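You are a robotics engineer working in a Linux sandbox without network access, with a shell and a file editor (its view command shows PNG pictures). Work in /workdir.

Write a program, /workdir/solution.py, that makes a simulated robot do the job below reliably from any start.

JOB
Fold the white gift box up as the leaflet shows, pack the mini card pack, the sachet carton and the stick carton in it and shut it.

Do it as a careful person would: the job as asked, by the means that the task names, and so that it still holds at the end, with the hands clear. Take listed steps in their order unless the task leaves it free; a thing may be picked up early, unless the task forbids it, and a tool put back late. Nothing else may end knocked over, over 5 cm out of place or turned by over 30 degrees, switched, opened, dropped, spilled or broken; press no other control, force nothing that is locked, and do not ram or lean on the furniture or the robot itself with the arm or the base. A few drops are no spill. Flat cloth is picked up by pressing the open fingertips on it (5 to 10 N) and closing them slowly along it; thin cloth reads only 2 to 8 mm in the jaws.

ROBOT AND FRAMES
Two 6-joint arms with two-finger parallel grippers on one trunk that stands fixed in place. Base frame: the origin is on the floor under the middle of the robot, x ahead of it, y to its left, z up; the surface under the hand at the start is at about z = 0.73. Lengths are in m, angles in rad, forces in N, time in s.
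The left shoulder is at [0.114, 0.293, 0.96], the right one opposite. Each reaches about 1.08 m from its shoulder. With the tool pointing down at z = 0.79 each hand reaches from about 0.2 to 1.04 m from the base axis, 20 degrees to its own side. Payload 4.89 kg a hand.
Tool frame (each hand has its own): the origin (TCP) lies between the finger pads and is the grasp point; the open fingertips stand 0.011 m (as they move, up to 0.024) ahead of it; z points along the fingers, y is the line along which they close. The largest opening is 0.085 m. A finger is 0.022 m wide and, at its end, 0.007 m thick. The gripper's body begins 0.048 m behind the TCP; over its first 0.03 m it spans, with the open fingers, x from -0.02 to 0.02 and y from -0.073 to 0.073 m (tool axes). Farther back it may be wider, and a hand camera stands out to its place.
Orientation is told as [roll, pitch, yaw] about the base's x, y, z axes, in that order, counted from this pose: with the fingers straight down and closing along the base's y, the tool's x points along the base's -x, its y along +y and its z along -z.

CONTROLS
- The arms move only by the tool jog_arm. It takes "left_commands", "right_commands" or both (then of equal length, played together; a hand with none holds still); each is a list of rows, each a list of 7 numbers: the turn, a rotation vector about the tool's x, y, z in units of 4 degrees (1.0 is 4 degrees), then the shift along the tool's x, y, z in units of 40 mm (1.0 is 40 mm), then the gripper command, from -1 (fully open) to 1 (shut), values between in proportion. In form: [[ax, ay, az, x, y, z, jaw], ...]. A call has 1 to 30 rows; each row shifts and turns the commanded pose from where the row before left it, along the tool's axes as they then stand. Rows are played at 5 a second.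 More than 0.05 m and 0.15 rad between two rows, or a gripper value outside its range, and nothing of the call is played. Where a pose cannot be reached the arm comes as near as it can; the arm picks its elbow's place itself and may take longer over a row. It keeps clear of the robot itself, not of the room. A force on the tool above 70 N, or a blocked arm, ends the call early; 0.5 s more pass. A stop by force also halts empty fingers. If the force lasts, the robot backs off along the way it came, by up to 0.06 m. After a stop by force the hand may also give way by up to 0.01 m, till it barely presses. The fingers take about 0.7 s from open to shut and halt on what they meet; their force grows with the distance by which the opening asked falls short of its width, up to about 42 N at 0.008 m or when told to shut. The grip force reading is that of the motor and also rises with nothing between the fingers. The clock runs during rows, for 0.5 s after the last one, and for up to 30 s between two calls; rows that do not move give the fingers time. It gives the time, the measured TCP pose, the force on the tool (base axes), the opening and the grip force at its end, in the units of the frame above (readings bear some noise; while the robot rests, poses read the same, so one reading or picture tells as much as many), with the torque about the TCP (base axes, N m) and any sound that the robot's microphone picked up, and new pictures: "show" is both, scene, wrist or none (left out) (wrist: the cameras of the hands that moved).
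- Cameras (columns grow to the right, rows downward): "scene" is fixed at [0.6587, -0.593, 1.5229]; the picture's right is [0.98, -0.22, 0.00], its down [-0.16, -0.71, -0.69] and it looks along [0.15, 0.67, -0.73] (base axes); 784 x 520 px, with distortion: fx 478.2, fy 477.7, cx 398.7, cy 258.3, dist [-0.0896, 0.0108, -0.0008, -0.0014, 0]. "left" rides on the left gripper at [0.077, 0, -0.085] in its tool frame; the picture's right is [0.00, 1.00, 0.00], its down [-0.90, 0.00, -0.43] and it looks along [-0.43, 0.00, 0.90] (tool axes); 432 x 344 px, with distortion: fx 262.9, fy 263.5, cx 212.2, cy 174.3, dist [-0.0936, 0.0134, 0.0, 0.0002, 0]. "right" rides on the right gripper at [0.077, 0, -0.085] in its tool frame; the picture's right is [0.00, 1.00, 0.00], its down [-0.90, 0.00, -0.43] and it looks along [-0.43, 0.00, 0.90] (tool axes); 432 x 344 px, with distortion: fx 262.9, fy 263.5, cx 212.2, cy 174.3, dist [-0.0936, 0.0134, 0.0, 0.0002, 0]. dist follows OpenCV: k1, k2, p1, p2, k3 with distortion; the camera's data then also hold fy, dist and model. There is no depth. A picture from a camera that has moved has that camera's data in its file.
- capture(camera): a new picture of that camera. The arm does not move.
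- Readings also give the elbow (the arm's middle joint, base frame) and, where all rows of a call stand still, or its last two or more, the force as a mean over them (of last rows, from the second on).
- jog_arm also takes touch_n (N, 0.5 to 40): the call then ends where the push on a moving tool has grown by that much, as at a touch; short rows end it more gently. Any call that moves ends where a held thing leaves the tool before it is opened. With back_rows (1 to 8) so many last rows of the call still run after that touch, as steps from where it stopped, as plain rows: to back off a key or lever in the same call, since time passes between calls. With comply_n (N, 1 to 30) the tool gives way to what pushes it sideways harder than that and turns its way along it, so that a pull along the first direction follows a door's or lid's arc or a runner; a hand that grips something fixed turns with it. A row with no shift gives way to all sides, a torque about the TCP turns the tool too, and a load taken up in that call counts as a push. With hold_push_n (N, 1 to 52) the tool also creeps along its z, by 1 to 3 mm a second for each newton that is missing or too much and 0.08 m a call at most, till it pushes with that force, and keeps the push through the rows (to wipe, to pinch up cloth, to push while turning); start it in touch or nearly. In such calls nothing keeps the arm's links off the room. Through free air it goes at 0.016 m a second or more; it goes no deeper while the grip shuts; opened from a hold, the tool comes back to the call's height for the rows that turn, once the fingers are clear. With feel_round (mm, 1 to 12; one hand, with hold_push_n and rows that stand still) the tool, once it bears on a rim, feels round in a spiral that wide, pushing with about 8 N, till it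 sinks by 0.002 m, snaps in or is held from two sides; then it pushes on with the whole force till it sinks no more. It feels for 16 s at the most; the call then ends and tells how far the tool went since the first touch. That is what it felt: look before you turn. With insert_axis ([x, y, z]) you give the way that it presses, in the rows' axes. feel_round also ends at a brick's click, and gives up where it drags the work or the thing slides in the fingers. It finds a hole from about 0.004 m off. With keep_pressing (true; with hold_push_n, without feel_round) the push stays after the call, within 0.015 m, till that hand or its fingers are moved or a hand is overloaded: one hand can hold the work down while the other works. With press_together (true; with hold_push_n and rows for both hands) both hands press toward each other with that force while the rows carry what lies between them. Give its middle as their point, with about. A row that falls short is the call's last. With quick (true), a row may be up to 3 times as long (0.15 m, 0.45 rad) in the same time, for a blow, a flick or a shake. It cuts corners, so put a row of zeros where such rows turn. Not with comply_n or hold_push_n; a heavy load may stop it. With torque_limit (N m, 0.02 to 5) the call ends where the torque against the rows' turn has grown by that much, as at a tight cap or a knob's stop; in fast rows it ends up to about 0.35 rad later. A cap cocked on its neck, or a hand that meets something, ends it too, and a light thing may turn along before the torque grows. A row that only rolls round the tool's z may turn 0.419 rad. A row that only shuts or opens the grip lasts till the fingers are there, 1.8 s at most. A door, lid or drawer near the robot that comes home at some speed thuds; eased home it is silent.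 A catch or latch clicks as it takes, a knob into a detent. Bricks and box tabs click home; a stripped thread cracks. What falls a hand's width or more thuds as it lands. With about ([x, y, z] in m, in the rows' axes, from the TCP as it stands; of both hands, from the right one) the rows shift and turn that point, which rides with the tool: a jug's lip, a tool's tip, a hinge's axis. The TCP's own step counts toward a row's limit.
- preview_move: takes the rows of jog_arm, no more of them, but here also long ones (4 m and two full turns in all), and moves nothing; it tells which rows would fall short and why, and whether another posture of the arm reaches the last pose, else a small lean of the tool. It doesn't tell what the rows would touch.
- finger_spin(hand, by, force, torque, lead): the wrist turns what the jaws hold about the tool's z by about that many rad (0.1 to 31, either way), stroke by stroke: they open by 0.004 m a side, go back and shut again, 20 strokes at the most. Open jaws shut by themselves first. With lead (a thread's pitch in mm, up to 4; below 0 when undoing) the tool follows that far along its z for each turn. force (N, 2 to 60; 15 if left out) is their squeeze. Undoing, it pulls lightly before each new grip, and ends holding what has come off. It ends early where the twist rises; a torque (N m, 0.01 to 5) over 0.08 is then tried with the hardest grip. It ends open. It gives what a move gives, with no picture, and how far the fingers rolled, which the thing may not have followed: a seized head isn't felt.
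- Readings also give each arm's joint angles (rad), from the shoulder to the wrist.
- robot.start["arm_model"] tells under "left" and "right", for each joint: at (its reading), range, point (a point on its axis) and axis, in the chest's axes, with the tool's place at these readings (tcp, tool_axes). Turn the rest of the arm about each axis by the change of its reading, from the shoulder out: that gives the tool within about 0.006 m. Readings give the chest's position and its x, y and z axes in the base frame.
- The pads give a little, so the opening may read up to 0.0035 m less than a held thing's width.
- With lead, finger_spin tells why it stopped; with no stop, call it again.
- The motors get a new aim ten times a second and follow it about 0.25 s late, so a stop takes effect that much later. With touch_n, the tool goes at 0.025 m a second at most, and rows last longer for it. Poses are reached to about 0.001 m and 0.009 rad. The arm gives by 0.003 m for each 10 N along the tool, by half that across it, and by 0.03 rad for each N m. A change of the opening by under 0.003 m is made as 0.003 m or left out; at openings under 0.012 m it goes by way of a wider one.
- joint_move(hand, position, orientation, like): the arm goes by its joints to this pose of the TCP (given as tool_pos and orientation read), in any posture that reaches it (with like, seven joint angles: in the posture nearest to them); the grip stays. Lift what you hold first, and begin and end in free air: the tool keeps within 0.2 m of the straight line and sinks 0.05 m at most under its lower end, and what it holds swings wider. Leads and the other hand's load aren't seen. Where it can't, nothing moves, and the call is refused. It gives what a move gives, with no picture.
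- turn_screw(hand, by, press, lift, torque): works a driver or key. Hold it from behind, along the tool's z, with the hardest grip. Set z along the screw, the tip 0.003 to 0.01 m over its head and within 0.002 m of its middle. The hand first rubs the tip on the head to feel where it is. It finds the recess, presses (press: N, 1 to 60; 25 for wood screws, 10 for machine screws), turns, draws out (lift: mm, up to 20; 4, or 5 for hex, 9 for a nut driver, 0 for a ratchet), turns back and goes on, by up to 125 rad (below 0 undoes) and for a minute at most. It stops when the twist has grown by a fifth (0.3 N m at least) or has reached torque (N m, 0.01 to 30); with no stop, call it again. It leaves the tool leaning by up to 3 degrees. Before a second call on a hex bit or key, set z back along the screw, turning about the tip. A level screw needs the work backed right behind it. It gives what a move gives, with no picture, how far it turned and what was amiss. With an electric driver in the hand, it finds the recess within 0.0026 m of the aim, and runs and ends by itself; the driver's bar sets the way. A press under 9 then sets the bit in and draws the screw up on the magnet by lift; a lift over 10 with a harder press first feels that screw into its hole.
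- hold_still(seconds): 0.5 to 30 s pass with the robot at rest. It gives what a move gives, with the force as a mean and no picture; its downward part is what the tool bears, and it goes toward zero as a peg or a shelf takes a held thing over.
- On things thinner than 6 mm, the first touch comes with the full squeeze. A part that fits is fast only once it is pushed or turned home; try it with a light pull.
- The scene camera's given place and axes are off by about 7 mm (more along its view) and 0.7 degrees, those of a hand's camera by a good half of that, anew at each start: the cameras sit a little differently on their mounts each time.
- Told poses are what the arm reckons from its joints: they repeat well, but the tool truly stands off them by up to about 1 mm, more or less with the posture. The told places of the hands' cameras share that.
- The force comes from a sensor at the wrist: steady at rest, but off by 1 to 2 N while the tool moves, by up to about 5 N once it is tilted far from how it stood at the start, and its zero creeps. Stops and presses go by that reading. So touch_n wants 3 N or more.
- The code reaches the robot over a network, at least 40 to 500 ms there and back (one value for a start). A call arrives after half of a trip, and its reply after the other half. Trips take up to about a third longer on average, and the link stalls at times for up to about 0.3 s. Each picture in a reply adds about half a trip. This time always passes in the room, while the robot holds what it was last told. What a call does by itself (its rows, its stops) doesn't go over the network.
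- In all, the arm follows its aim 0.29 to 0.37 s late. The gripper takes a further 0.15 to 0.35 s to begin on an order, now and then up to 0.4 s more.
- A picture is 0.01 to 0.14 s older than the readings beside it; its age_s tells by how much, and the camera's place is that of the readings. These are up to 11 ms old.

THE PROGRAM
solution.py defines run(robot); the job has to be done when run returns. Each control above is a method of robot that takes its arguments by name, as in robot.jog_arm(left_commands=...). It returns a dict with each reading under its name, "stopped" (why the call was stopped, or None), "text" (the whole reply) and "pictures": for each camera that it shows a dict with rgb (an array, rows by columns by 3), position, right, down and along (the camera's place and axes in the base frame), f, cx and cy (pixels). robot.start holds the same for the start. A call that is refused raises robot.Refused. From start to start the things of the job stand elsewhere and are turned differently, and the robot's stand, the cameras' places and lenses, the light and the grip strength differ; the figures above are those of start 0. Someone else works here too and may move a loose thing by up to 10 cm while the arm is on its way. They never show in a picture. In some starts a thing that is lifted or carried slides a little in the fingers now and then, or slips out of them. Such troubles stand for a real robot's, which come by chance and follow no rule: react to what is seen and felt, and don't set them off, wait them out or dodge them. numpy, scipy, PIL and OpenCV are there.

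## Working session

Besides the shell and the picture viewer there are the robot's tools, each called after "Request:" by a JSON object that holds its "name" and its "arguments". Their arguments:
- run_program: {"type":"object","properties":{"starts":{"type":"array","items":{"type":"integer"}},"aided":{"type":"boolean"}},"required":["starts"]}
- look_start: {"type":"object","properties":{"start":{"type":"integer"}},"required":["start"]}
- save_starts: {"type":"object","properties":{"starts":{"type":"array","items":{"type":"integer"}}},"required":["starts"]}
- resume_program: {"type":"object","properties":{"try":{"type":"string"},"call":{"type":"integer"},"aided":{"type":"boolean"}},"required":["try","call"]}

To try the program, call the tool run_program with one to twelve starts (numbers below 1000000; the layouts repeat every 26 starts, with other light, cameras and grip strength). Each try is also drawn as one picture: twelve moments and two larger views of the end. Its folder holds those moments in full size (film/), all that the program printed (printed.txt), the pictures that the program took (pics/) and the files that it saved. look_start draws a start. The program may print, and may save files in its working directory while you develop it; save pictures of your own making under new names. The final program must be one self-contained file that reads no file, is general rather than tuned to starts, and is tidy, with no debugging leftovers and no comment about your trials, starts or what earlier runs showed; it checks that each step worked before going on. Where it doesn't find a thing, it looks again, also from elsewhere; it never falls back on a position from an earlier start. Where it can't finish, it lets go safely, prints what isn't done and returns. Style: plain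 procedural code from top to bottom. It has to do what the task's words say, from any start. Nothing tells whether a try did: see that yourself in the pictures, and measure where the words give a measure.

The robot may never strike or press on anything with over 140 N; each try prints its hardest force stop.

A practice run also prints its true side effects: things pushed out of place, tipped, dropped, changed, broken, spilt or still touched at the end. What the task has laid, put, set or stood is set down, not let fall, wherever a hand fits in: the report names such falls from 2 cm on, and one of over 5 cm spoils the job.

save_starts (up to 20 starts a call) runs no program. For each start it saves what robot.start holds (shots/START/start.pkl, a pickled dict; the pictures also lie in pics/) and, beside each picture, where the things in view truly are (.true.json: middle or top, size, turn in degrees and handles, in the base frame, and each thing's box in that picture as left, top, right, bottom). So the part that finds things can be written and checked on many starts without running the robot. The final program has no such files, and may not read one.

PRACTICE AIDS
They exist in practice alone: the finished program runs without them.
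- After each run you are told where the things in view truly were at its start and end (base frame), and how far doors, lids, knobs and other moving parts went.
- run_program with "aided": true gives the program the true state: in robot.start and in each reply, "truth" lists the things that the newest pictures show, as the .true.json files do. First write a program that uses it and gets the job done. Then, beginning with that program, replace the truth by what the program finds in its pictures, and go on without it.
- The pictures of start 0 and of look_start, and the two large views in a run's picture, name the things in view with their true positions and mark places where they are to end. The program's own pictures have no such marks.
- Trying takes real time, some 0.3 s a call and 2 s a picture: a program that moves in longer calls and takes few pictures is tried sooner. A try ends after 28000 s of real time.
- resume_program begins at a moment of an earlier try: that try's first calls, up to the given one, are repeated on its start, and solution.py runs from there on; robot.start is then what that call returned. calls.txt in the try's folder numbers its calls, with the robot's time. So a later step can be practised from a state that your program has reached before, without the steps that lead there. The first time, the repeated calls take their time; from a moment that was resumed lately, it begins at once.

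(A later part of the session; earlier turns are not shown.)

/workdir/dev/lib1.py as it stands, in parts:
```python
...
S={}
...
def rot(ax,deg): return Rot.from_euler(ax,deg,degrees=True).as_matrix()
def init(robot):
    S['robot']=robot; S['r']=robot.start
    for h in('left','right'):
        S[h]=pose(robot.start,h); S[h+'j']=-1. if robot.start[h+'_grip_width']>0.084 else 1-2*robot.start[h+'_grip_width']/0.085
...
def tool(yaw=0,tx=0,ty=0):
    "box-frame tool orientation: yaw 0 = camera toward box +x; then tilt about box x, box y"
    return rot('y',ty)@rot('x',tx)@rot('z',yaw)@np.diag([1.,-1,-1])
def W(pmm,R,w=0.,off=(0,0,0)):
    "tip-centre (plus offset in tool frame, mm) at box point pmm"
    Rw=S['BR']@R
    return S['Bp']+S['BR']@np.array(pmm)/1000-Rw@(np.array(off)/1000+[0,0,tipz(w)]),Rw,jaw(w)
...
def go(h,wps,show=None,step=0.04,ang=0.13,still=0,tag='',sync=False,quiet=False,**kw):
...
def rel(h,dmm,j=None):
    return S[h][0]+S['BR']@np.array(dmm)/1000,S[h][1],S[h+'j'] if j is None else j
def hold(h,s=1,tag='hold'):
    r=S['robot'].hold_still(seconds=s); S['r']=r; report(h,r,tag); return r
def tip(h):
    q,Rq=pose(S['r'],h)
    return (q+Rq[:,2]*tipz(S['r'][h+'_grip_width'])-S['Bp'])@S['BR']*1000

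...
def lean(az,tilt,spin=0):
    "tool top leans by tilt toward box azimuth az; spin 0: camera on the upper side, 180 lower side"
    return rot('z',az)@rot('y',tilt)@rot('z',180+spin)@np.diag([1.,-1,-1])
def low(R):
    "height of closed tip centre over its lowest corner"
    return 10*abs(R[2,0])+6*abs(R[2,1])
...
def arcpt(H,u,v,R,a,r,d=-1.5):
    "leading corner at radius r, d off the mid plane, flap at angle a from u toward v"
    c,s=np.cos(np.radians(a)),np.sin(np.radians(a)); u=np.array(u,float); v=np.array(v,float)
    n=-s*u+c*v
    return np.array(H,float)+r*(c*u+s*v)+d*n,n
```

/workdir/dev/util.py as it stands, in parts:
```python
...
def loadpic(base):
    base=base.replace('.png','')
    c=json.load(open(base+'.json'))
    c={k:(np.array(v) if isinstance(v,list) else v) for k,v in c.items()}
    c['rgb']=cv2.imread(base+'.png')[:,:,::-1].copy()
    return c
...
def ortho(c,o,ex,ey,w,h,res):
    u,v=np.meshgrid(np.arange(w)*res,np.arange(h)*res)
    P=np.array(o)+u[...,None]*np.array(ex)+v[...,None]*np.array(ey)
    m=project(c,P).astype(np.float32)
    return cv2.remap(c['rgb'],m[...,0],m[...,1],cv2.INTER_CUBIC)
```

```bash
cd /workdir; ls; ls dev runs; cat dev/lib1.py
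```

```text
dev
pics
runs
shots
solution.py
start0
dev:
last
lib0.py
lib1.py
m1.png
m2.png
mont.py
util.py

runs:
003_start0
004_start24
005_start24
006_start24
007_start24
008_start24
009_start24
010_start24
011_start24
012_start24
import numpy as np, time
from scipy.spatial.transform import Rotation as Rot
np.set_printoptions(precision=1,suppress=True,linewidth=200)
R0=np.diag([-1.,1.,-1.])
S={}
def pose(r,h):
    return np.array(r[h+'_tool_pos']), Rot.from_euler('xyz',r[h+'_orientation']).as_matrix()@R0
def rot(ax,deg): return Rot.from_euler(ax,deg,degrees=True).as_matrix()
def init(robot):
    S['robot']=robot; S['r']=robot.start
    for h in('left','right'):
        S[h]=pose(robot.start,h); S[h+'j']=-1. if robot.start[h+'_grip_width']>0.084 else 1-2*robot.start[h+'_grip_width']/0.085
REF={'':(0,0),'right side':(130.6,0),'left side':(-130.6,0),'lid':(0,216.3),'back wall':(0,110.8),'front wall':(0,-110.7),'lid flap':(0,317.3),'inner wall':(0,-174.9),'right lid wing':(119.5,219.7),'left lid wing':(-119.5,219.7),'right back ear':(130.5,107.6),'right front ear':(130.5,-107.6),'left back ear':(-130.5,107.6),'left front ear':(-130.5,-107.6)}
def things(r):
    t=r.get('truth') or []
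    if isinstance(t,dict): t=t['things']
    return {x['name'].replace('white gift box','').strip():x for x in t}
def setbox(r):
    T=things(r)
    A=[];B=[]
    for k,v in REF.items():
        if k in T and abs(T[k].get('now',0))<1 and T[k]['centre'][2]<0.7325: A.append(v);B.append(T[k]['centre'][:2])
    A=np.array(A)/1000;B=np.array(B)
    a=(A-A.mean(0))@[1,1j];b=(B-B.mean(0))@[1,1j]
    yaw=np.angle(np.sum(b*np.conj(a))) if len(A)>1 else np.radians(T['']['yaw'])
    S['BR']=rot('z',np.degrees(yaw)); S['Bp']=np.r_[B.mean(0)-S['BR'][:2,:2]@A.mean(0),0.73]
    print('box',S['Bp']*1000,np.degrees(yaw))
def tell(r):
    T=things(r)
    if '' in T: print('  truth base',(np.array(T['']['centre'])-S['Bp'])@S['BR']*1000,T['']['yaw'],T['']['tilt'],end=' ')
    print({k:v['now'] for k,v in T.items() if 'now' in v and (abs(v['now'])>0.1)})
def tipz(w): 
    y=0.037-(0.0854-w)/2
    return 0.011+np.sqrt(0.0575**2-y*y)-0.044
def jaw(w): return float(np.clip(1-2*w/0.085,-1,1))
def tool(yaw=0,tx=0,ty=0):
    "box-frame tool orientation: yaw 0 = camera toward box +x; then tilt about box x, box y"
    return rot('y',ty)@rot('x',tx)@rot('z',yaw)@np.diag([1.,-1,-1])
def W(pmm,R,w=0.,off=(0,0,0)):
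    "tip-centre (plus offset in tool frame, mm) at box point pmm"
    Rw=S['BR']@R
    return S['Bp']+S['BR']@np.array(pmm)/1000-Rw@(np.array(off)/1000+[0,0,tipz(w)]),Rw,jaw(w)
def rows_to(p0,Ra,p1,Rb,j,n=None,step=0.04,ang=0.13):
    rv=Rot.from_matrix(Ra.T@Rb).as_rotvec()
    if n is None: n=max(1,int(np.ceil(max(np.linalg.norm(p1-p0)/step,np.linalg.norm(rv)/ang)-1e-6)))
    rows=[]
    for i in range(n):
        R=Ra@Rot.from_rotvec(rv*i/n).as_matrix()
        rows.append([*(rv/n/np.radians(4)),*(R.T@(p1-p0)/n/0.04),j])
    return [[float(x) for x in r] for r in rows]
def report(h,r,tag=''):
    q,Rq=pose(r,h); p,R=S[h]; B=S['BR']
    tip=(q+Rq[:,2]*tipz(r[h+'_grip_width'])-S['Bp'])@B*1000
    print(f"{tag} {h[0]} t={r['time']} tip",tip,'err',(q-p)@B*1000,round(np.degrees(Rot.from_matrix(Rq@R.T).magnitude()),1),'F',np.array(r[h+'_force'])@B,'w',r[h+'_grip_width'],'oF',np.array(r[('left' if h=='right' else 'right')+'_force'])@B,(r['stopped'] or '')[:60],[l for l in r['text'].split('\n') if 'sound' in l or 'heard' in l] or '')
def go(h,wps,show=None,step=0.04,ang=0.13,still=0,tag='',sync=False,quiet=False,**kw):
    if isinstance(wps,tuple): wps=[wps]
    if sync: S[h]=pose(S['r'],h)
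    p0,Ra=S[h]; rows=[]; pa,Rs=p0,Ra
    for p,R,j in wps:
        rows+=rows_to(p0,Ra,p,R,j,step=step,ang=ang); p0,Ra=p,R
    rows+=[[0,0,0,0,0,0,j]]*still
    for i in range(0,len(rows),30):
        k=dict(kw)
        if show and i+30>=len(rows): k['show']=show
        r=S['robot'].jog_arm(**{h+'_commands':rows[i:i+30]},**k); S['r']=r
        if r['stopped']: break
    S[h]=(p0,Ra); S[h+'j']=j
    if not quiet or r['stopped']: report(h,r,tag)
    if r['stopped']:
        q,Rq=pose(r,h); d=p0-pa; n=np.linalg.norm(d)
        if len(wps)==1 and n>1e-6 and np.allclose(Ra,Rs): S[h]=(pa+d*((q-pa)@d)/n/n,Ra)
        else: S[h]=(q,Rq)
    elif 'hold_push_n' in kw: S[h]=pose(r,h)
    if show and not quiet: tell(r)
    return r
def rel(h,dmm,j=None):
    return S[h][0]+S['BR']@np.array(dmm)/1000,S[h][1],S[h+'j'] if j is None else j
def hold(h,s=1,tag='hold'):
    r=S['robot'].hold_still(seconds=s); S['r']=r; report(h,r,tag); return r
def tip(h):
    q,Rq=pose(S['r'],h)
    return (q+Rq[:,2]*tipz(S['r'][h+'_grip_width'])-S['Bp'])@S['BR']*1000

def ang(r,n): return things(r).get(n,{}).get('now')
def F(r,h='right'): return np.array(r[h+'_force'])@S['BR']
def lean(az,tilt,spin=0):
    "tool top leans by tilt toward box azimuth az; spin 0: camera on the upper side, 180 lower side"
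    return rot('z',az)@rot('y',tilt)@rot('z',180+spin)@np.diag([1.,-1,-1])
def low(R):
    "height of closed tip centre over its lowest corner"
    return 10*abs(R[2,0])+6*abs(R[2,1])
def pin(h,x,y,R,N=18,z0=3,hi=110):
    go(h,[W((x,y,hi),R),W((x,y,z0+low(R)+4),R)],still=2,quiet=True)
    f0=F(S['r'],h)
    r=go(h,W((x,y,z0+low(R)-N/2.4),R),step=0.004,still=3,quiet=True)
    f=F(r,h)-f0
    r=go(h,rel(h,(f[0]/6,f[1]/6,0)),still=3,quiet=True)
    print('pin',h,f,F(r,h)-f0,tip(h))
def up(h,z=120):
    t=(S[h][0]-S['Bp'])@S['BR']*1000
    go(h,rel(h,(0,0,z-t[2])),quiet=True)
def look(h='right'):
    r=S['robot'].capture(camera='scene'); tell(r); return r
def corner(R,n):
    "tool-frame offset of the closed tip's corner that leads along n"
    m=R.T@np.array(n,float)
    return (11*np.clip(m[0]*6,-1,1),7*np.clip(m[1]*6,-1,1),0)
def arcpt(H,u,v,R,a,r,d=-1.5):
    "leading corner at radius r, d off the mid plane, flap at angle a from u toward v"
    c,s=np.cos(np.radians(a)),np.sin(np.radians(a)); u=np.array(u,float); v=np.array(v,float)
    n=-s*u+c*v
    return np.array(H,float)+r*(c*u+s*v)+d*n,n
```

```bash
cd /workdir; cat dev/util.py; cat dev/last; sed -n '/^def run/,$p' solution.py; ls runs/012*; cat runs/012*/calls.txt | head -50
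```

```text
import json,pickle,cv2,numpy as np
np.set_printoptions(precision=4,suppress=True,linewidth=200)
def loadpic(base):
    base=base.replace('.png','')
    c=json.load(open(base+'.json'))
    c={k:(np.array(v) if isinstance(v,list) else v) for k,v in c.items()}
    c['rgb']=cv2.imread(base+'.png')[:,:,::-1].copy()
    return c
def K(c): return np.array([[c['f'],0,c['cx']],[0,c['fy'],c['cy']],[0,0,1.]])
def rays(c,px):
    u=cv2.undistortPointsIter(np.array(px,float).reshape(-1,1,2),K(c),np.array(c['dist'],float),None,None,(3,30,1e-9)).reshape(-1,2)
    return u[:,:1]*c['right']+u[:,1:]*c['down']+c['along']
def onplane(c,px,z):
    d=rays(c,px); t=(z-c['position'][2])/d[:,2]
    return c['position']+d*t[:,None]
def project(c,P):
    P=np.asarray(P,float)-c['position']
    z=P@c['along']; x=P@c['right']/z; y=P@c['down']/z
    k1,k2,p1,p2,k3=c['dist']; r=x*x+y*y; s=1+r*(k1+r*(k2+r*k3))
    return np.stack([c['f']*(x*s+2*p1*x*y+p2*(r+2*x*x))+c['cx'],c['fy']*(y*s+p1*(r+2*y*y)+2*p2*x*y)+c['cy']],-1)
def ortho(c,o,ex,ey,w,h,res):
    u,v=np.meshgrid(np.arange(w)*res,np.arange(h)*res)
    P=np.array(o)+u[...,None]*np.array(ex)+v[...,None]*np.array(ey)
    m=project(c,P).astype(np.float32)
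    return cv2.remap(c['rgb'],m[...,0],m[...,1],cv2.INTER_CUBIC)
cd /workdir; cat $(ls -d runs/* | tail -1)/printed.txt | cut -c1-${1:-150}
def run(robot):
    init(robot); setbox(robot.start)
    goal=np.array([0.70,0.0,0.73])
    for k in range(5):
        d=(goal-S['Bp'])@S['BR']*1000; yaw=np.degrees(np.arctan2(-S['BR'][1,0],-S['BR'][0,0]))
        if np.linalg.norm(d)<6 and abs(yaw)<1: break
        d=d[:2]*1.6; d*=min(1,120/np.linalg.norm(d)); c=np.array([10,40])-d/4; w=0.085
        R=tool(0); R2=tool(-yaw*1.6)
        go('right',[W((*c,60),R,w),W((*c,9),R,w)],still=3,quiet=True)
        go('right',W((*c,-2),R,w),step=0.004,still=1,quiet=True)
        go('right',W((*(c+d),-2),R2,w),step=0.01,ang=0.03,still=1)
        r=go('right',[W((*(c+d),150),R,w)],still=2,show='wrist',quiet=True)
        print('cmd',d,-yaw*1.6); setbox(r)
    print('STAGE',S['r']['time'])
    go('right',W((-100,120,150),tool(90)),quiet=True)
    pin('left',55,-45,lean(-45,30))
    R=tool(90); H=(-101.5,45,1.5); u=(-1,0,0); z=(0,0,1); off=(0,7,0)
    go('right',[W((-166,45,60),R,0,off),W((-166,45,5),R,0,off)],still=2,quiet=True)
    go('right',rel('right',(0,0,-10)),step=0.002,touch_n=3,tag='touch')
    z0=tip('right')[2]
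    go('right',W((-166,45,z0+0.3),R,0,off),still=2)
    go('right',W((-157,45,z0+0.3),R,0,off),step=0.002,still=2)
    def P(a,r): return W(arcpt(H,u,z,R,a,r,-1.2)[0],R,0,off)
    go('right',[P(a,55.5-a*0.06) for a in range(2,22,2)],still=2,show='wrist')
    go('right',[P(a,np.interp(a,[20,35,60,180],[54.3,53,47,47])) for a in range(24,92,4)],still=2,show='wrist')
    go('right',[P(a,47) for a in range(95,161,5)],still=2,show='wrist')
    go('right',[P(a,47) for a in range(163,176,3)],still=3,show='wrist')
    go('right',[P(a,47) for a in range(177,182,2)],still=3,show='wrist')
    go('right',[P(a,47) for a in range(170,60,-10)]+[W((-150,45,90),R)],still=3,show='both')
calls.txt
film
film.png
pics
printed.txt
solution.py
1 3.7 s jog_arm
2 5.1 s jog_arm
3 8.5 s jog_arm
4 10.4 s jog_arm
5 12.7 s jog_arm
6 14.2 s jog_arm
7 16.9 s jog_arm
8 18.8 s jog_arm
9 21.1 s jog_arm
10 22.6 s jog_arm
11 24.3 s jog_arm
12 26.1 s jog_arm
13 28.5 s jog_arm
14 30.0 s jog_arm
15 31.7 s jog_arm
16 33.5 s jog_arm
17 35.9 s jog_arm
18 37.4 s jog_arm
19 39.0 s jog_arm
20 40.9 s jog_arm
21 44.2 s jog_arm
22 49.7 s jog_arm
23 51.6 s jog_arm
24 53.1 s jog_arm
25 55.4 s jog_arm
26 56.9 s jog_arm
27 58.2 s jog_arm
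28 60.3 s jog_arm
29 63.4 s jog_arm
30 67.9 s jog_arm
31 71.9 s jog_arm
32 74.2 s jog_arm
33 76.2 s jog_arm
34 80.1 s jog_arm
```

View /workdir/runs/012_start24/film.png

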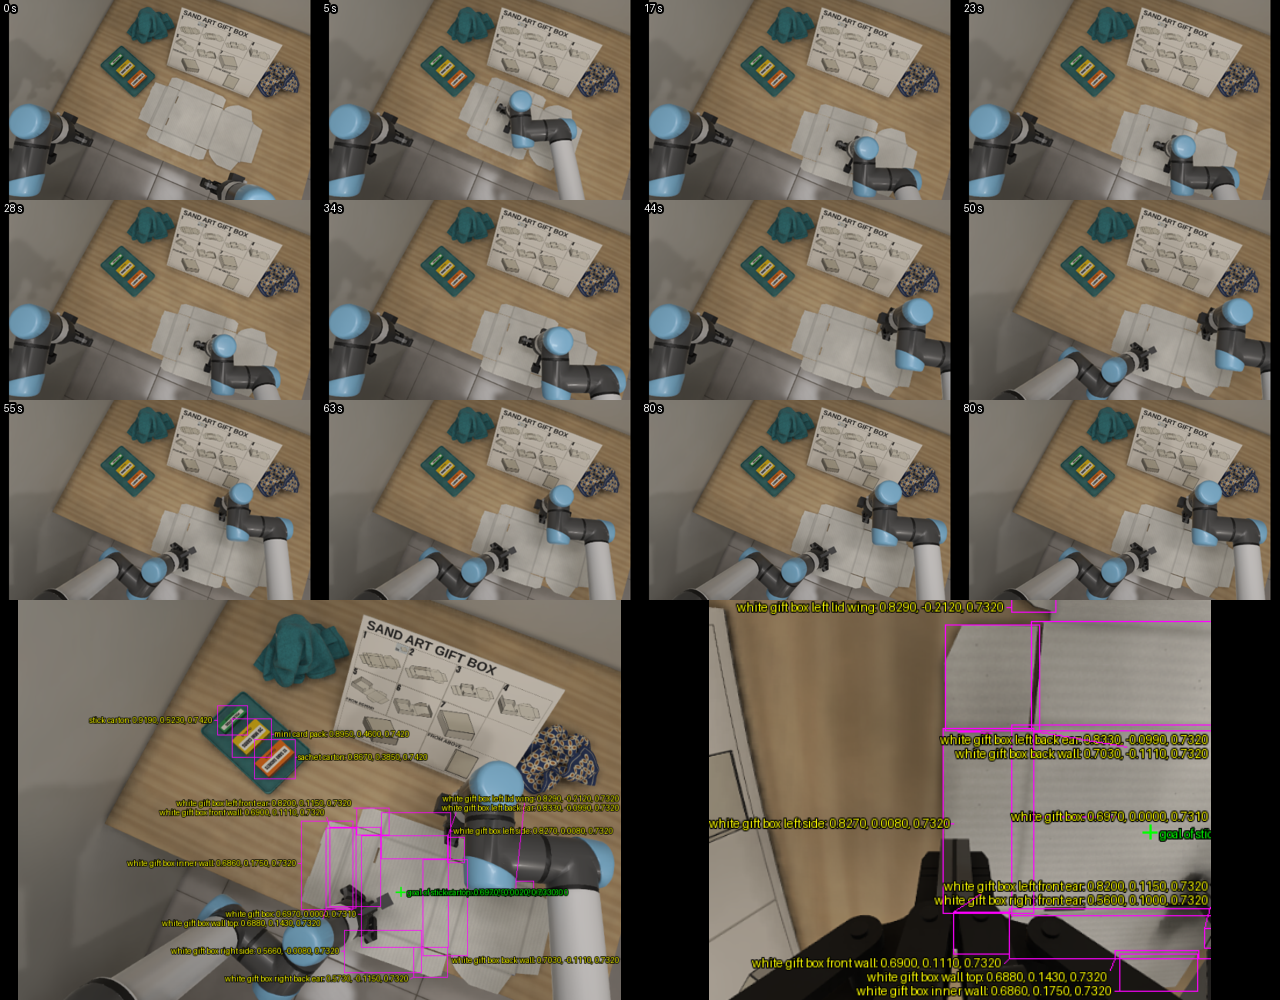

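```bash
cd /workdir; cat runs/012*/printed.txt | cut -c1-220; ls pics start0/pics
```

```text
box [791.8 101.6 730. ] 179.293826447459
 r t=8.5 tip [ 67.6 106.2   2.7] err [-1.8 -1.2  4.3] 0.7 F [-2.2 -2.1  8.2] w 0.086 oF [-0.2  0.5  0.1]  
cmd [79.3 90. ] 1.1298776840656293
box [729.5  45.7 730. ] -176.93438476226973
 r t=16.9 tip [46.5 90.9  2.5] err [-1.8 -1.9  4.1] 0.5 F [-2.6 -2.6  9.4] w 0.086 oF [0.3 0.2 0.1]  
cmd [51.1 70.5] -4.904984380368422
box [695.6   0.5 730. ] -176.1432264013435
 r t=24.3 tip [ 4.8 40.2  2.4] err [ 0.  -0.7  4. ] 0.4 F [ 4.9 -0.1 10. ] w 0.086 oF [ 0.1 -0.   0.3]  
cmd [-6.9  1.2] -6.170837757850408
box [697.1   0.5 730. ] -176.29817233219794
 r t=31.7 tip [ 6.2 40.1  2.5] err [-0.4 -0.7  4.1] 0.4 F [ 4.1 -0.1 10.7] w 0.086 oF [-0.2  0.   0.3]  
cmd [-4.6  1.2] -5.9229242684833014
box [697.9   0.4 730. ] -176.4992995614168
 r t=39.0 tip [ 7.  40.1  2.5] err [-0.5 -0.6  4.2] 0.7 F [1.4 0.3 9.4] w 0.0856 oF [0.4 0.1 0.5]  
cmd [-3.3  0.9] -5.601120701733138
box [697.9   0.5 730. ] -176.5257714180996
STAGE 40.9
pin left [ 2.8 -1.8 16. ] [ 3.4 -1.6 15.7] [ 54.6 -45.1   8.2]
touch r t=56.9 tip [-173.4   44.4   -0.4] err [-0.4 -0.6  4.6] 0.2 F [0.4 0.6 1. ] w 0.0 oF [0.5 1.4 1.5] stopped in row 5 (right hand): the force on the tool changed 
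 r t=58.2 tip [-173.4   44.4   -0.4] err [-0.4 -0.6 -0.3] 0.2 F [-0.1  0.   0.8] w 0.0 oF [0.6 0.7 1.8]  
 r t=60.3 tip [-164.3   44.5    0.1] err [-0.3 -0.5  0.2] 0.2 F [-0.2 -0.1 -0.3] w 0.0 oF [1.2 0.4 1.9]  
 r t=63.4 tip [-160.9   44.6   18.7] err [-1.  -0.4 -0.3] 0.2 F [-0.5  0.  -0.4] w 0.0 oF [0.7 1.  1.8]  
  truth base [0.9 0.4 1. ] -177.0 0 {'left back ear': 0.2, 'right back ear': 0.2}
 r t=67.9 tip [-111.9   44.2   48. ] err [-0.6 -0.7 -0.4] 0.2 F [ 0.   0.2 -0.2] w 0.0 oF [0.5 0.7 1.6]  
  truth base [0.9 0.4 1. ] -177.0 0 {'left back ear': 0.2, 'right back ear': 0.2}
 r t=71.9 tip [-65.   44.2  18.9] err [-0.3 -0.8  0.2] 0.2 F [0.2 0.1 0.2] w 0.0 oF [0.6 0.7 1.6]  
  truth base [0.9 0.4 1. ] -177.0 0 {'left back ear': 0.2}
 r t=74.2 tip [-62.4  45.1   6.3] err [-0.6  0.2 -0.5] 0.2 F [0.3 0.3 0.3] w 0.0 oF [0.5 0.7 2. ]  
  truth base [0.9 0.4 1. ] -177.0 0 {'left back ear': 0.2}
 r t=76.2 tip [-62.5  44.9   2.7] err [-1.  -0.   0.8] 0.2 F [0.7 0.4 2.9] w 0.0 oF [0.3 1.2 1.7]  
  truth base [0.9 0.4 1. ] -177.0 0 {'left back ear': 0.2}
 r t=80.1 tip [-150.4   44.8   90.4] err [-0.4 -0.2  0.4] 0.2 F [ 0.4  0.1 -0.2] w 0.0 oF [0.7 1.  1.8]  
  truth base [0.9 0.4 1. ] -177.0 0 {'left back ear': 0.2}
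pics:

start0/pics:
000_left.json
000_left.png
000_right.json
000_right.png
000_scene.json
000_scene.png
```

View /workdir/start0/pics/000_scene.png

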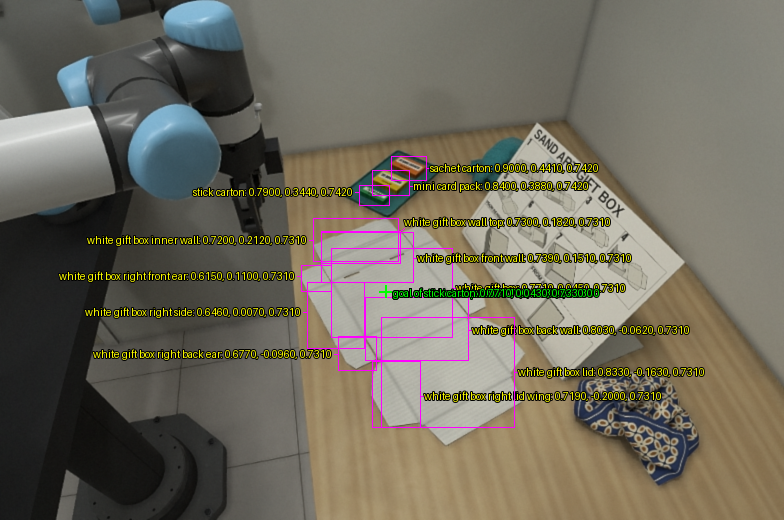

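```bash
cd /workdir; cat > dev/lay.py <<'E'
import sys; sys.path.insert(0,'dev')
from util import *
ims=[]
for s in map(int,sys.argv[1:]):
    c=loadpic(f'shots/{s}/pics/000_scene')
    res=0.0036; o=np.array([1.25,0.55,0.73]); w=430;h=320
    im=ortho(c,o,[0,-1,0],[-1,0,0],w,h,res)[:,:,::-1].copy()
    px=lambda x,y:(int((o[1]-y)/res),int((o[0]-x)/res))
    for y,col in((0.42,(0,0,255)),(-0.42,(255,0,0))):
        for r in(0.925,1.03): cv2.circle(im,px(0.06,y),int(r/res),col,1)
    cv2.putText(im,str(s),(5,20),0,0.7,(0,255,255),2); ims.append(im)
while len(ims)%3: ims.append(ims[0]*0)
cv2.imwrite('dev/m1.png',np.vstack([np.hstack(ims[i:i+3]) for i in range(0,len(ims),3)]))
E
python dev/lay.py 1 2 3 4 9 20 22 0 24
```

```text
(no output)
```

View /workdir/dev/m1.png

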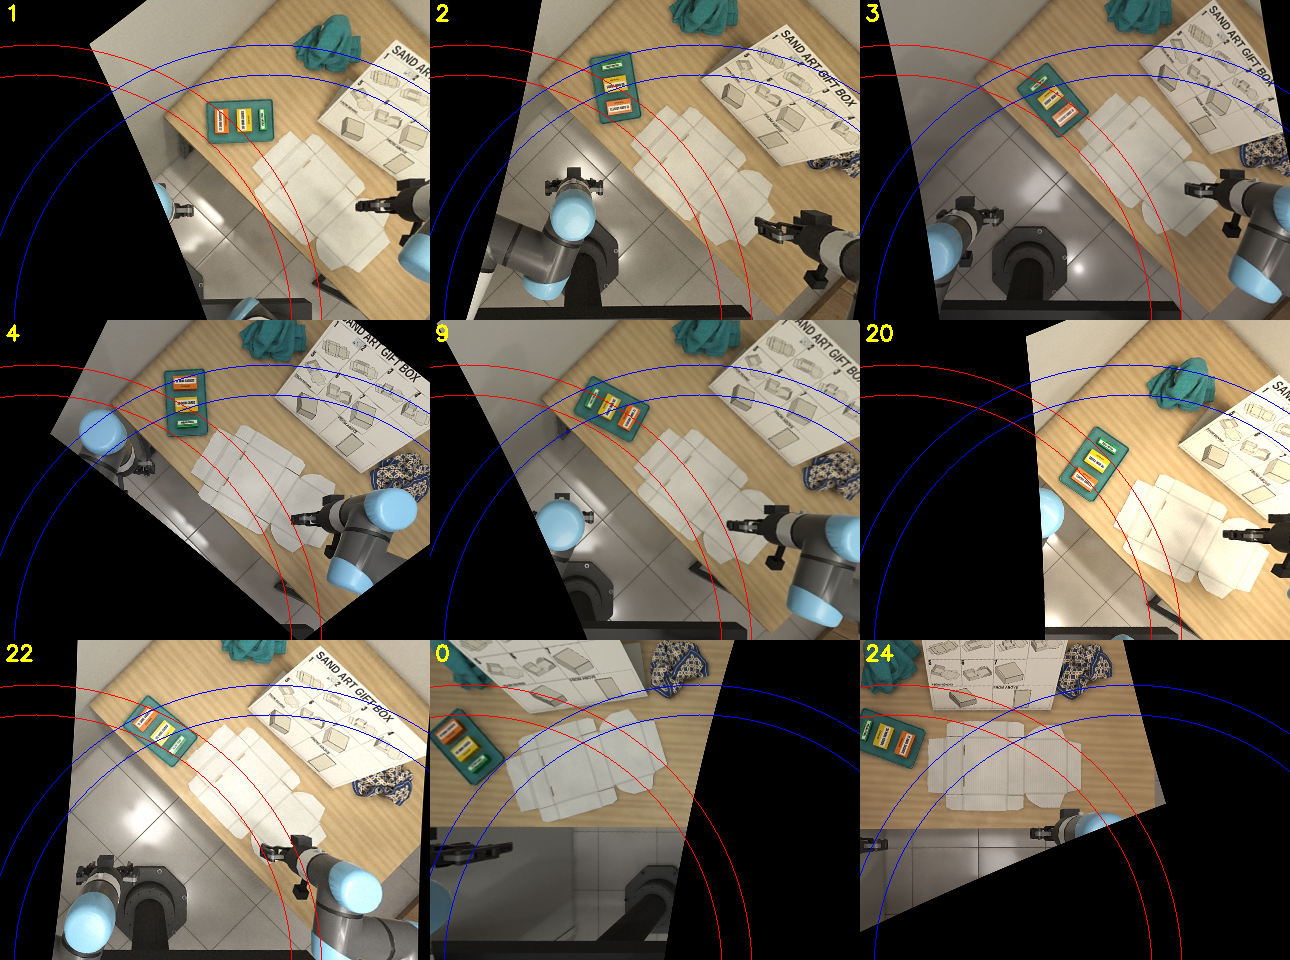

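```bash
cd /workdir; python -c "
import json
t=json.load(open('shots/24/pics/000_scene.true.json'))
t=t['things'] if isinstance(t,dict) else t
for x in t: print({k:v for k,v in x.items() if k not in('box',)})
" | cut -c1-330
python - <<'E'
import re
s=open('dev/lib1.py').read()
s+='''
def kpin(h,x,y,R,N=18,z0=3,hi=110):
    go(h,[W((x,y,hi),R),W((x,y,z0+low(R)+3),R)],still=1,quiet=True)
    r=go(h,W((x,y,z0+low(R)-1),R),step=0.004,still=4,hold_push_n=N,keep_pressing=True,tag='pin')
    print([l for l in r['text'].split('\\n') if 'press' in l])
'''
open('dev/lib1.py','w').write(s)
E
cat dev/lib1.py > solution.py; cat >> solution.py <<'E'
def run(robot):
    init(robot)
    S['BR']=rot('z',-176.5); S['Bp']=np.array([0.697,0.0005,0.73])
    go('right',W((-100,120,150),tool(90)),quiet=True)
    R=tool(90); H=(-101.5,45,1.5); u=(-1,0,0); z=(0,0,1); off=(0,7,0)
    go('right',[W((-166,45,60),R,0,off),W((-166,45,5),R,0,off)],still=2,quiet=True)
    go('right',rel('right',(0,0,-10)),step=0.002,touch_n=3,tag='touch')
    z0=tip('right')[2]
    go('right',W((-166,45,z0+0.3),R,0,off),still=2)
    kpin('left',40,-45,lean(-45,30))
    for x in(-159,-157,-155.5):
        go('right',W((x,45,z0+0.3),R,0,off),step=0.002,still=2)
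    def P(a,r): return W(arcpt(H,u,z,R,a,r,-1.2)[0],R,0,off)
    go('right',[P(a,54-a*0.06) for a in range(2,22,2)],still=2,show='wrist')
    go('right',[P(a,np.interp(a,[20,35,60,180],[52.8,52,47,47])) for a in range(24,92,4)],still=2,show='wrist')
    go('right',[P(a,47) for a in range(95,131,5)],still=2,show='wrist')
    go('right',[P(a,47) for a in range(135,161,5)],still=2,show='wrist')
    go('right',[P(a,47) for a in range(163,176,3)],still=3,show='wrist')
    go('right',[P(a,47) for a in range(177,184,2)],still=3,show='wrist')
    go('right',[P(a,47) for a in range(170,60,-10)]+[W((-150,45,90),R)],still=3,show='both')
E
```

```text
{'name': 'white gift box', 'centre': [0.792, 0.102, 0.731], 'size': [0.203, 0.163, 0.003], 'yaw': 179.0, 'tilt': 0, 'foot_top_z': [0.73, 0.733]}
{'name': 'mini card pack', 'centre': [0.895, 0.46, 0.742], 'size': [0.08, 0.052, 0.016], 'yaw': 160.0, 'tilt': 0, 'foot_top_z': [0.734, 0.75]}
{'name': 'white gift box inside', 'top': [0.792, 0.1, 0.733], 'size': [0.176, 0.126], 'yaw': 179.0}
{'name': 'sachet carton', 'centre': [0.867, 0.385, 0.742], 'size': [0.085, 0.048, 0.016], 'yaw': 159.0, 'tilt': 0, 'foot_top_z': [0.734, 0.75]}
{'name': 'stick carton', 'centre': [0.919, 0.523, 0.742], 'size': [0.075, 0.026, 0.016], 'yaw': 161.0, 'tilt': 0, 'foot_top_z': [0.734, 0.75]}
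{'name': 'white gift box right lid wing', 'centre': [0.67, -0.117, 0.731], 'handles': [[0.65, -0.131, 0.731]], 'moves': 'turns', 'axis': [0.01, 1.0, 0.0], 'pivot': [0.692, -0.114, 0.731], 'now': 0.0, 'shut_open': [90.0, 0.0]}
{'name': 'white gift box right back ear', 'centre': [0.66, -0.004, 0.731], 'handles': [[0.664, -0.027, 0.731]], 'moves': 'turns', 'axis': [-1.0, 0.01, 0.0], 'pivot': [0.66, 0.025, 0.731], 'now': 0.0, 'shut_open': [90.0, 0.0]}
{'name': 'white gift box right side', 'centre': [0.661, 0.103, 0.731], 'moves': 'turns', 'axis': [0.01, 1.0, 0.0], 'pivot': [0.69, 0.103, 0.731], 'now': 0.0, 'shut_open': [90.0, 0.0]}
{'name': 'white gift box right front ear', 'centre': [0.663, 0.211, 0.731], 'handles': [[0.667, 0.233, 0.731]], 'moves': 'turns', 'axis': [1.0, -0.01, 0.0], 'pivot': [0.662, 0.181, 0.731], 'now': -0.0, 'shut_open': [90.0, 0.0]}
{'name': 'white gift box lid', 'centre': [0.789, -0.115, 0.731], 'moves': 'turns', 'axis': [-1.0, 0.01, 0.0], 'pivot': [0.79, -0.038, 0.731], 'now': 0.0, 'shut_open': [90.0, 0.0]}
{'name': 'white gift box back wall', 'centre': [0.79, -0.009, 0.731], 'moves': 'turns', 'axis': [-1.0, 0.01, 0.0], 'pivot': [0.791, 0.02, 0.731], 'now': -0.0, 'shut_open': [90.0, 0.0]}
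{'name': 'white gift box lid flap', 'centre': [0.788, -0.216, 0.731], 'handles': [[0.787, -0.233, 0.731]], 'moves': 'turns', 'axis': [-1.0, 0.01, 0.0], 'pivot': [0.788, -0.191, 0.731], 'now': 0.0, 'shut_open': [90.0, 0.0]}
{'name': 'white gift box inner wall', 'centre': [0.794, 0.277, 0.731], 'handles': [[0.794, 0.297, 0.731]], 'moves': 'turns', 'axis': [1.0, -0.01, 0.0], 'pivot': [0.794, 0.248, 0.731], 'now': -0.0, 'shut_open': [90.0, 0.0]}
{'name': 'white gift box wall top', 'centre': [0.794, 0.245, 0.731], 'moves': 'turns', 'axis': [1.0, -0.01, 0.0], 'pivot': [0.794, 0.241, 0.731], 'now': -0.0, 'shut_open': [90.0, 0.0]}
```

Request:
{"name": "resume_program", "arguments": {"try": "012_start24", "call": 20, "aided": true}}

```text
start 24: the program ran to its end; ended at 82 s after 16 calls; force stops 0; side effects: gift box is still touched; picture: runs/013_start24/film.png
truly, at the start (base frame, m): white gift box middle [0.792, 0.102, 0.731], turned 179.0 degrees; mini card pack middle [0.895, 0.46, 0.742], turned 160.0 degrees; white gift box inside top [0.792, 0.1, 0.733], turned 179.0 degrees; sachet carton middle [0.867, 0.385, 0.742], turned 159.0 degrees; stick carton middle [0.919, 0.523, 0.742], turned 161.0 degrees; white gift box right lid wing middle [0.67, -0.117, 0.731], turned to 0.0 degrees (shut 90.0, open 0.0); white gift box right back ear middle [0.66, -0.004, 0.731], turned to 0.0 degrees (shut 90.0, open 0.0); white gift box right side middle [0.661, 0.103, 0.731], turned to 0.0 degrees (shut 90.0, open 0.0); white gift box right front ear middle [0.663, 0.211, 0.731], turned to -0.0 degrees (shut 90.0, open 0.0); white gift box lid middle [0.789, -0.115, 0.731], turned to 0.0 degrees (shut 90.0, open 0.0); white gift box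 back wall middle [0.79, -0.009, 0.731], turned to -0.0 degrees (shut 90.0, open 0.0); white gift box lid flap middle [0.788, -0.216, 0.731], turned to 0.0 degrees (shut 90.0, open 0.0); white gift box inner wall middle [0.794, 0.277, 0.731], turned to -0.0 degrees (shut 90.0, open 0.0); white gift box wall top middle [0.794, 0.245, 0.731], turned to -0.0 degrees (shut 90.0, open 0.0)
truly, at the end (base frame, m): white gift box middle [0.699, -0.002, 0.731], turned -177.0 degrees; mini card pack middle [0.895, 0.46, 0.742], turned 160.0 degrees; white gift box inside top [0.699, -0.003, 0.733], turned -177.0 degrees; sachet carton middle [0.867, 0.385, 0.742], turned 159.0 degrees; stick carton middle [0.919, 0.523, 0.742], turned 161.0 degrees; white gift box front wall middle [0.693, 0.109, 0.731], turned to 0.0 degrees (shut 90.0, open 0.0); white gift box right side middle [0.568, -0.008, 0.732], turned to 0.1 degrees (shut 90.0, open 0.0); white gift box right front ear middle [0.563, 0.1, 0.732], turned to 0.0 degrees (shut 90.0, open 0.0); white gift box left side middle [0.799, 0.003, 0.761], turned to 92.0 degrees (shut 90.0, open 0.0); white gift box wall top middle [0.692, 0.141, 0.732], turned to 0.0 degrees (shut 90.0, open 0.0); white gift box left back ear middle [0.823, -0.096, 0.761], turned to -41.2 degrees (shut 90.0, open 0.0); white gift box inner wall middle [0.69, 0.173, 0.732], turned to -0.0 degrees (shut 90.0, open 0.0); white gift box left front ear middle [0.814, 0.104, 0.761], turned to -41.3 degrees (shut 90.0, open 0.0); white gift box back wall middle [0.704, -0.112, 0.732], turned to 0.1 degrees (shut 90.0, open 0.0); white gift box right back ear middle [0.573, -0.115, 0.732], turned to 0.2 degrees (shut 90.0, open 0.0); white gift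 box left lid wing middle [0.828, -0.216, 0.732], turned to 0.1 degrees (shut 90.0, open 0.0)
truly, parts that move: white gift box right lid wing turns from 90 (shut) to 0 (open) degrees: 0 at the start, 0 to 0.1 on the way, 0.1 at the end; white gift box right back ear turns from 90 (shut) to 0 (open) degrees: 0 at the start, 0 to 0.2 on the way, 0.2 at the end; white gift box right side turns from 90 (shut) to 0 (open) degrees: 0 at the start, 0 to 0.1 on the way, 0.1 at the end; white gift box right front ear turns from 90 (shut) to 0 (open) degrees: -0 at the start, -0 to -0 on the way, 0 at the end; white gift box lid turns from 90 (shut) to 0 (open) degrees: 0 at the start, -0.1 to 0 on the way, -0.1 at the end; white gift box back wall turns from 90 (shut) to 0 (open) degrees: -0 at the start, -0 to 0.1 on the way, 0.1 at the end; white gift box lid flap turns from 90 (shut) to 0 (open) degrees: 0 at the start, 0 to 0 on the way, 0 at the end; white gift box inner wall turns from 90 (shut) to 0 (open) degrees: -0 at the start, -0 to -0 on the way, -0 at the end
touch r t=48.1 tip [-172.7   44.7   -0.1] err [ 0.2 -0.3  4.9] 0.3 F [-0.  -0.1  1.1] w 0.0 oF [-0.3  0.5  0.3] stopped in row 5 (right hand): the force on the tool changed 
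 r t=49.4 tip [-172.8   44.7   -0.1] err [ 0.1 -0.3 -0.3] 0.3 F [0.  0.  0.5] w 0.0 oF [-0.1  0.1  0.2]  
pin l t=56.4 tip [ 39.  -43.4   8.3] err [-1.   1.6  1.3] 0.3 F [ 4.2 -2.8 17. ] w 0.0 oF [-0.  -0.1  0. ]  
['left_still pressing with: 18']
 r t=58.3 tip [-167.4   45.     0.1] err [-1.4  0.  -0.1] 0.3 F [-3.8  0.4 -0.3] w 0.0 oF [ 4.3 -2.5 16.8]  
 r t=59.6 tip [-166.4   46.     1.2] err [-2.2  1.   1. ] 0.5 F [-6.9  1.   0. ] w 0.0 oF [ 4.9 -1.7 16.8]  
 r t=60.8 tip [-166.1   46.6    1.6] err [-3.4  1.6  1.4] 0.5 F [-8.2  2.1 -0.3] w 0.0 oF [ 5.  -1.8 17.5]  
 r t=63.9 tip [-161.8   47.1   18.9] err [-3.1  2.1  0.5] 0.6 F [-9.1  3.9 -0.9] w 0.0 oF [ 7.4 -2.2 17.7]  
  truth base [-1.8  2.6  1. ] -177.0 0 {'left side': 18.8, 'left back ear': 0.2, 'right back ear': 0.2}
 r t=68.5 tip [-114.1   46.2   57.3] err [-2.6  1.2  8.9] 0.6 F [-4.2  3.  13.2] w 0.0 oF [ 6.3 -1.5 16.5]  
  truth base [-0.8  2.6  1. ] -177.0 0 {'left side': 82.4, 'left back ear': 0.2, 'right back ear': 0.2}
 r t=71.2 tip [-78.6  44.1  42.1] err [ 0.6 -0.8  3.8] 0.3 F [2.1 0.2 6.4] w 0.0 oF [ 6.1 -1.7 18.5]  
  truth base [-0.8  2.6  1. ] -177.0 0 {'left side': 127.4, 'left back ear': 0.2, 'right back ear': 0.2}
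 r t=73.5 tip [-66.6  44.4  26.9] err [-1.8 -0.6  8.2] 0.4 F [-2.1  0.2 15.3] w 0.0 oF [ 5.9 -1.7 16.8]  
  truth base [-1.8  2.6  1. ] -177.0 0 {'left side': 147.5, 'left back ear': -28.1, 'left front ear': -28.1, 'right back ear': 0.2}
 r t=75.9 tip [-62.8  43.9  17. ] err [-0.9 -1.  10.2] 0.3 F [ 1.9  0.4 18.3] w 0.0 oF [ 5.6 -1.4 18.1]  
  truth base [-1.8  2.6  1. ] -177.0 0 {'left back ear': -76.1, 'left side': 160.6, 'left front ear': -76.1, 'right back ear': 0.2}
 r t=78.0 tip [-63.5  43.9  15.7] err [-1.8 -1.1 15.4] 0.4 F [ 4.3  2.  29.3] w 0.0 oF [ 5.2 -1.7 17.6]  
  truth base [-1.8  2.6  1. ] -177.0 0 {'left back ear': -78.8, 'left side': 161.6, 'left front ear': -78.8, 'right back ear': 0.2}
 r t=82.0 tip [-149.3   45.    90.1] err [0.7 0.  0.1] 0.3 F [ 0.2  0.2 -0.3] w 0.0 oF [ 6.3 -1.7 16.9]  
  truth base [-1.8  2.6  1. ] -177.0 0 {'left side': 92.0, 'left back ear': -41.2, 'left front ear': -41.3, 'right back ear': 0.2}
```

```bash
cd /workdir; cat dev/lib1.py > solution.py; cat >> solution.py <<'E'
def run(robot):
    init(robot)
    S['BR']=rot('z',-176.5); S['Bp']=np.array([0.697,0.0005,0.73])
    R=tool(90); H=(-101.5,20,1.5); u=(-1,0,0); z=(0,0,1); off=(0,7,0)
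    go('right',[W((-100,120,150),R),W((-166,20,60),R,0,off),W((-166,20,0.3),R,0,off)],still=2,quiet=True)
    kpin('left',40,-45,lean(-45,30))
    go('right',W((-156,20,0.3),R,0,off),step=0.002,still=2,quiet=True)
    def P(a,r,d=-1.2): return W(arcpt(H,u,z,R,a,r,d)[0],R,0,off)
    go('right',[P(a,54-a*0.06) for a in range(2,22,2)]+[P(a,53,-1.5-(a-20)*0.15) for a in range(24,44,4)]+[P(a,46,-3) for a in range(44,92,4)],still=2,show='wrist')
    def cyc(top,t):
        go('right',[P(a,46) for a in range(85,top+1,5)],still=1,show='wrist')
        if t: hold('right',t)
        go('right',[P(a,46) for a in range(top,39,-10)],still=2,show='wrist')
        go('right',[P(a,46) for a in range(50,85,10)],quiet=True)
    cyc(120,0); cyc(120,0); cyc(120,0); cyc(120,10); cyc(120,30); cyc(130,0); cyc(135,0); cyc(140,0)
E
```

```text
(no output)
```

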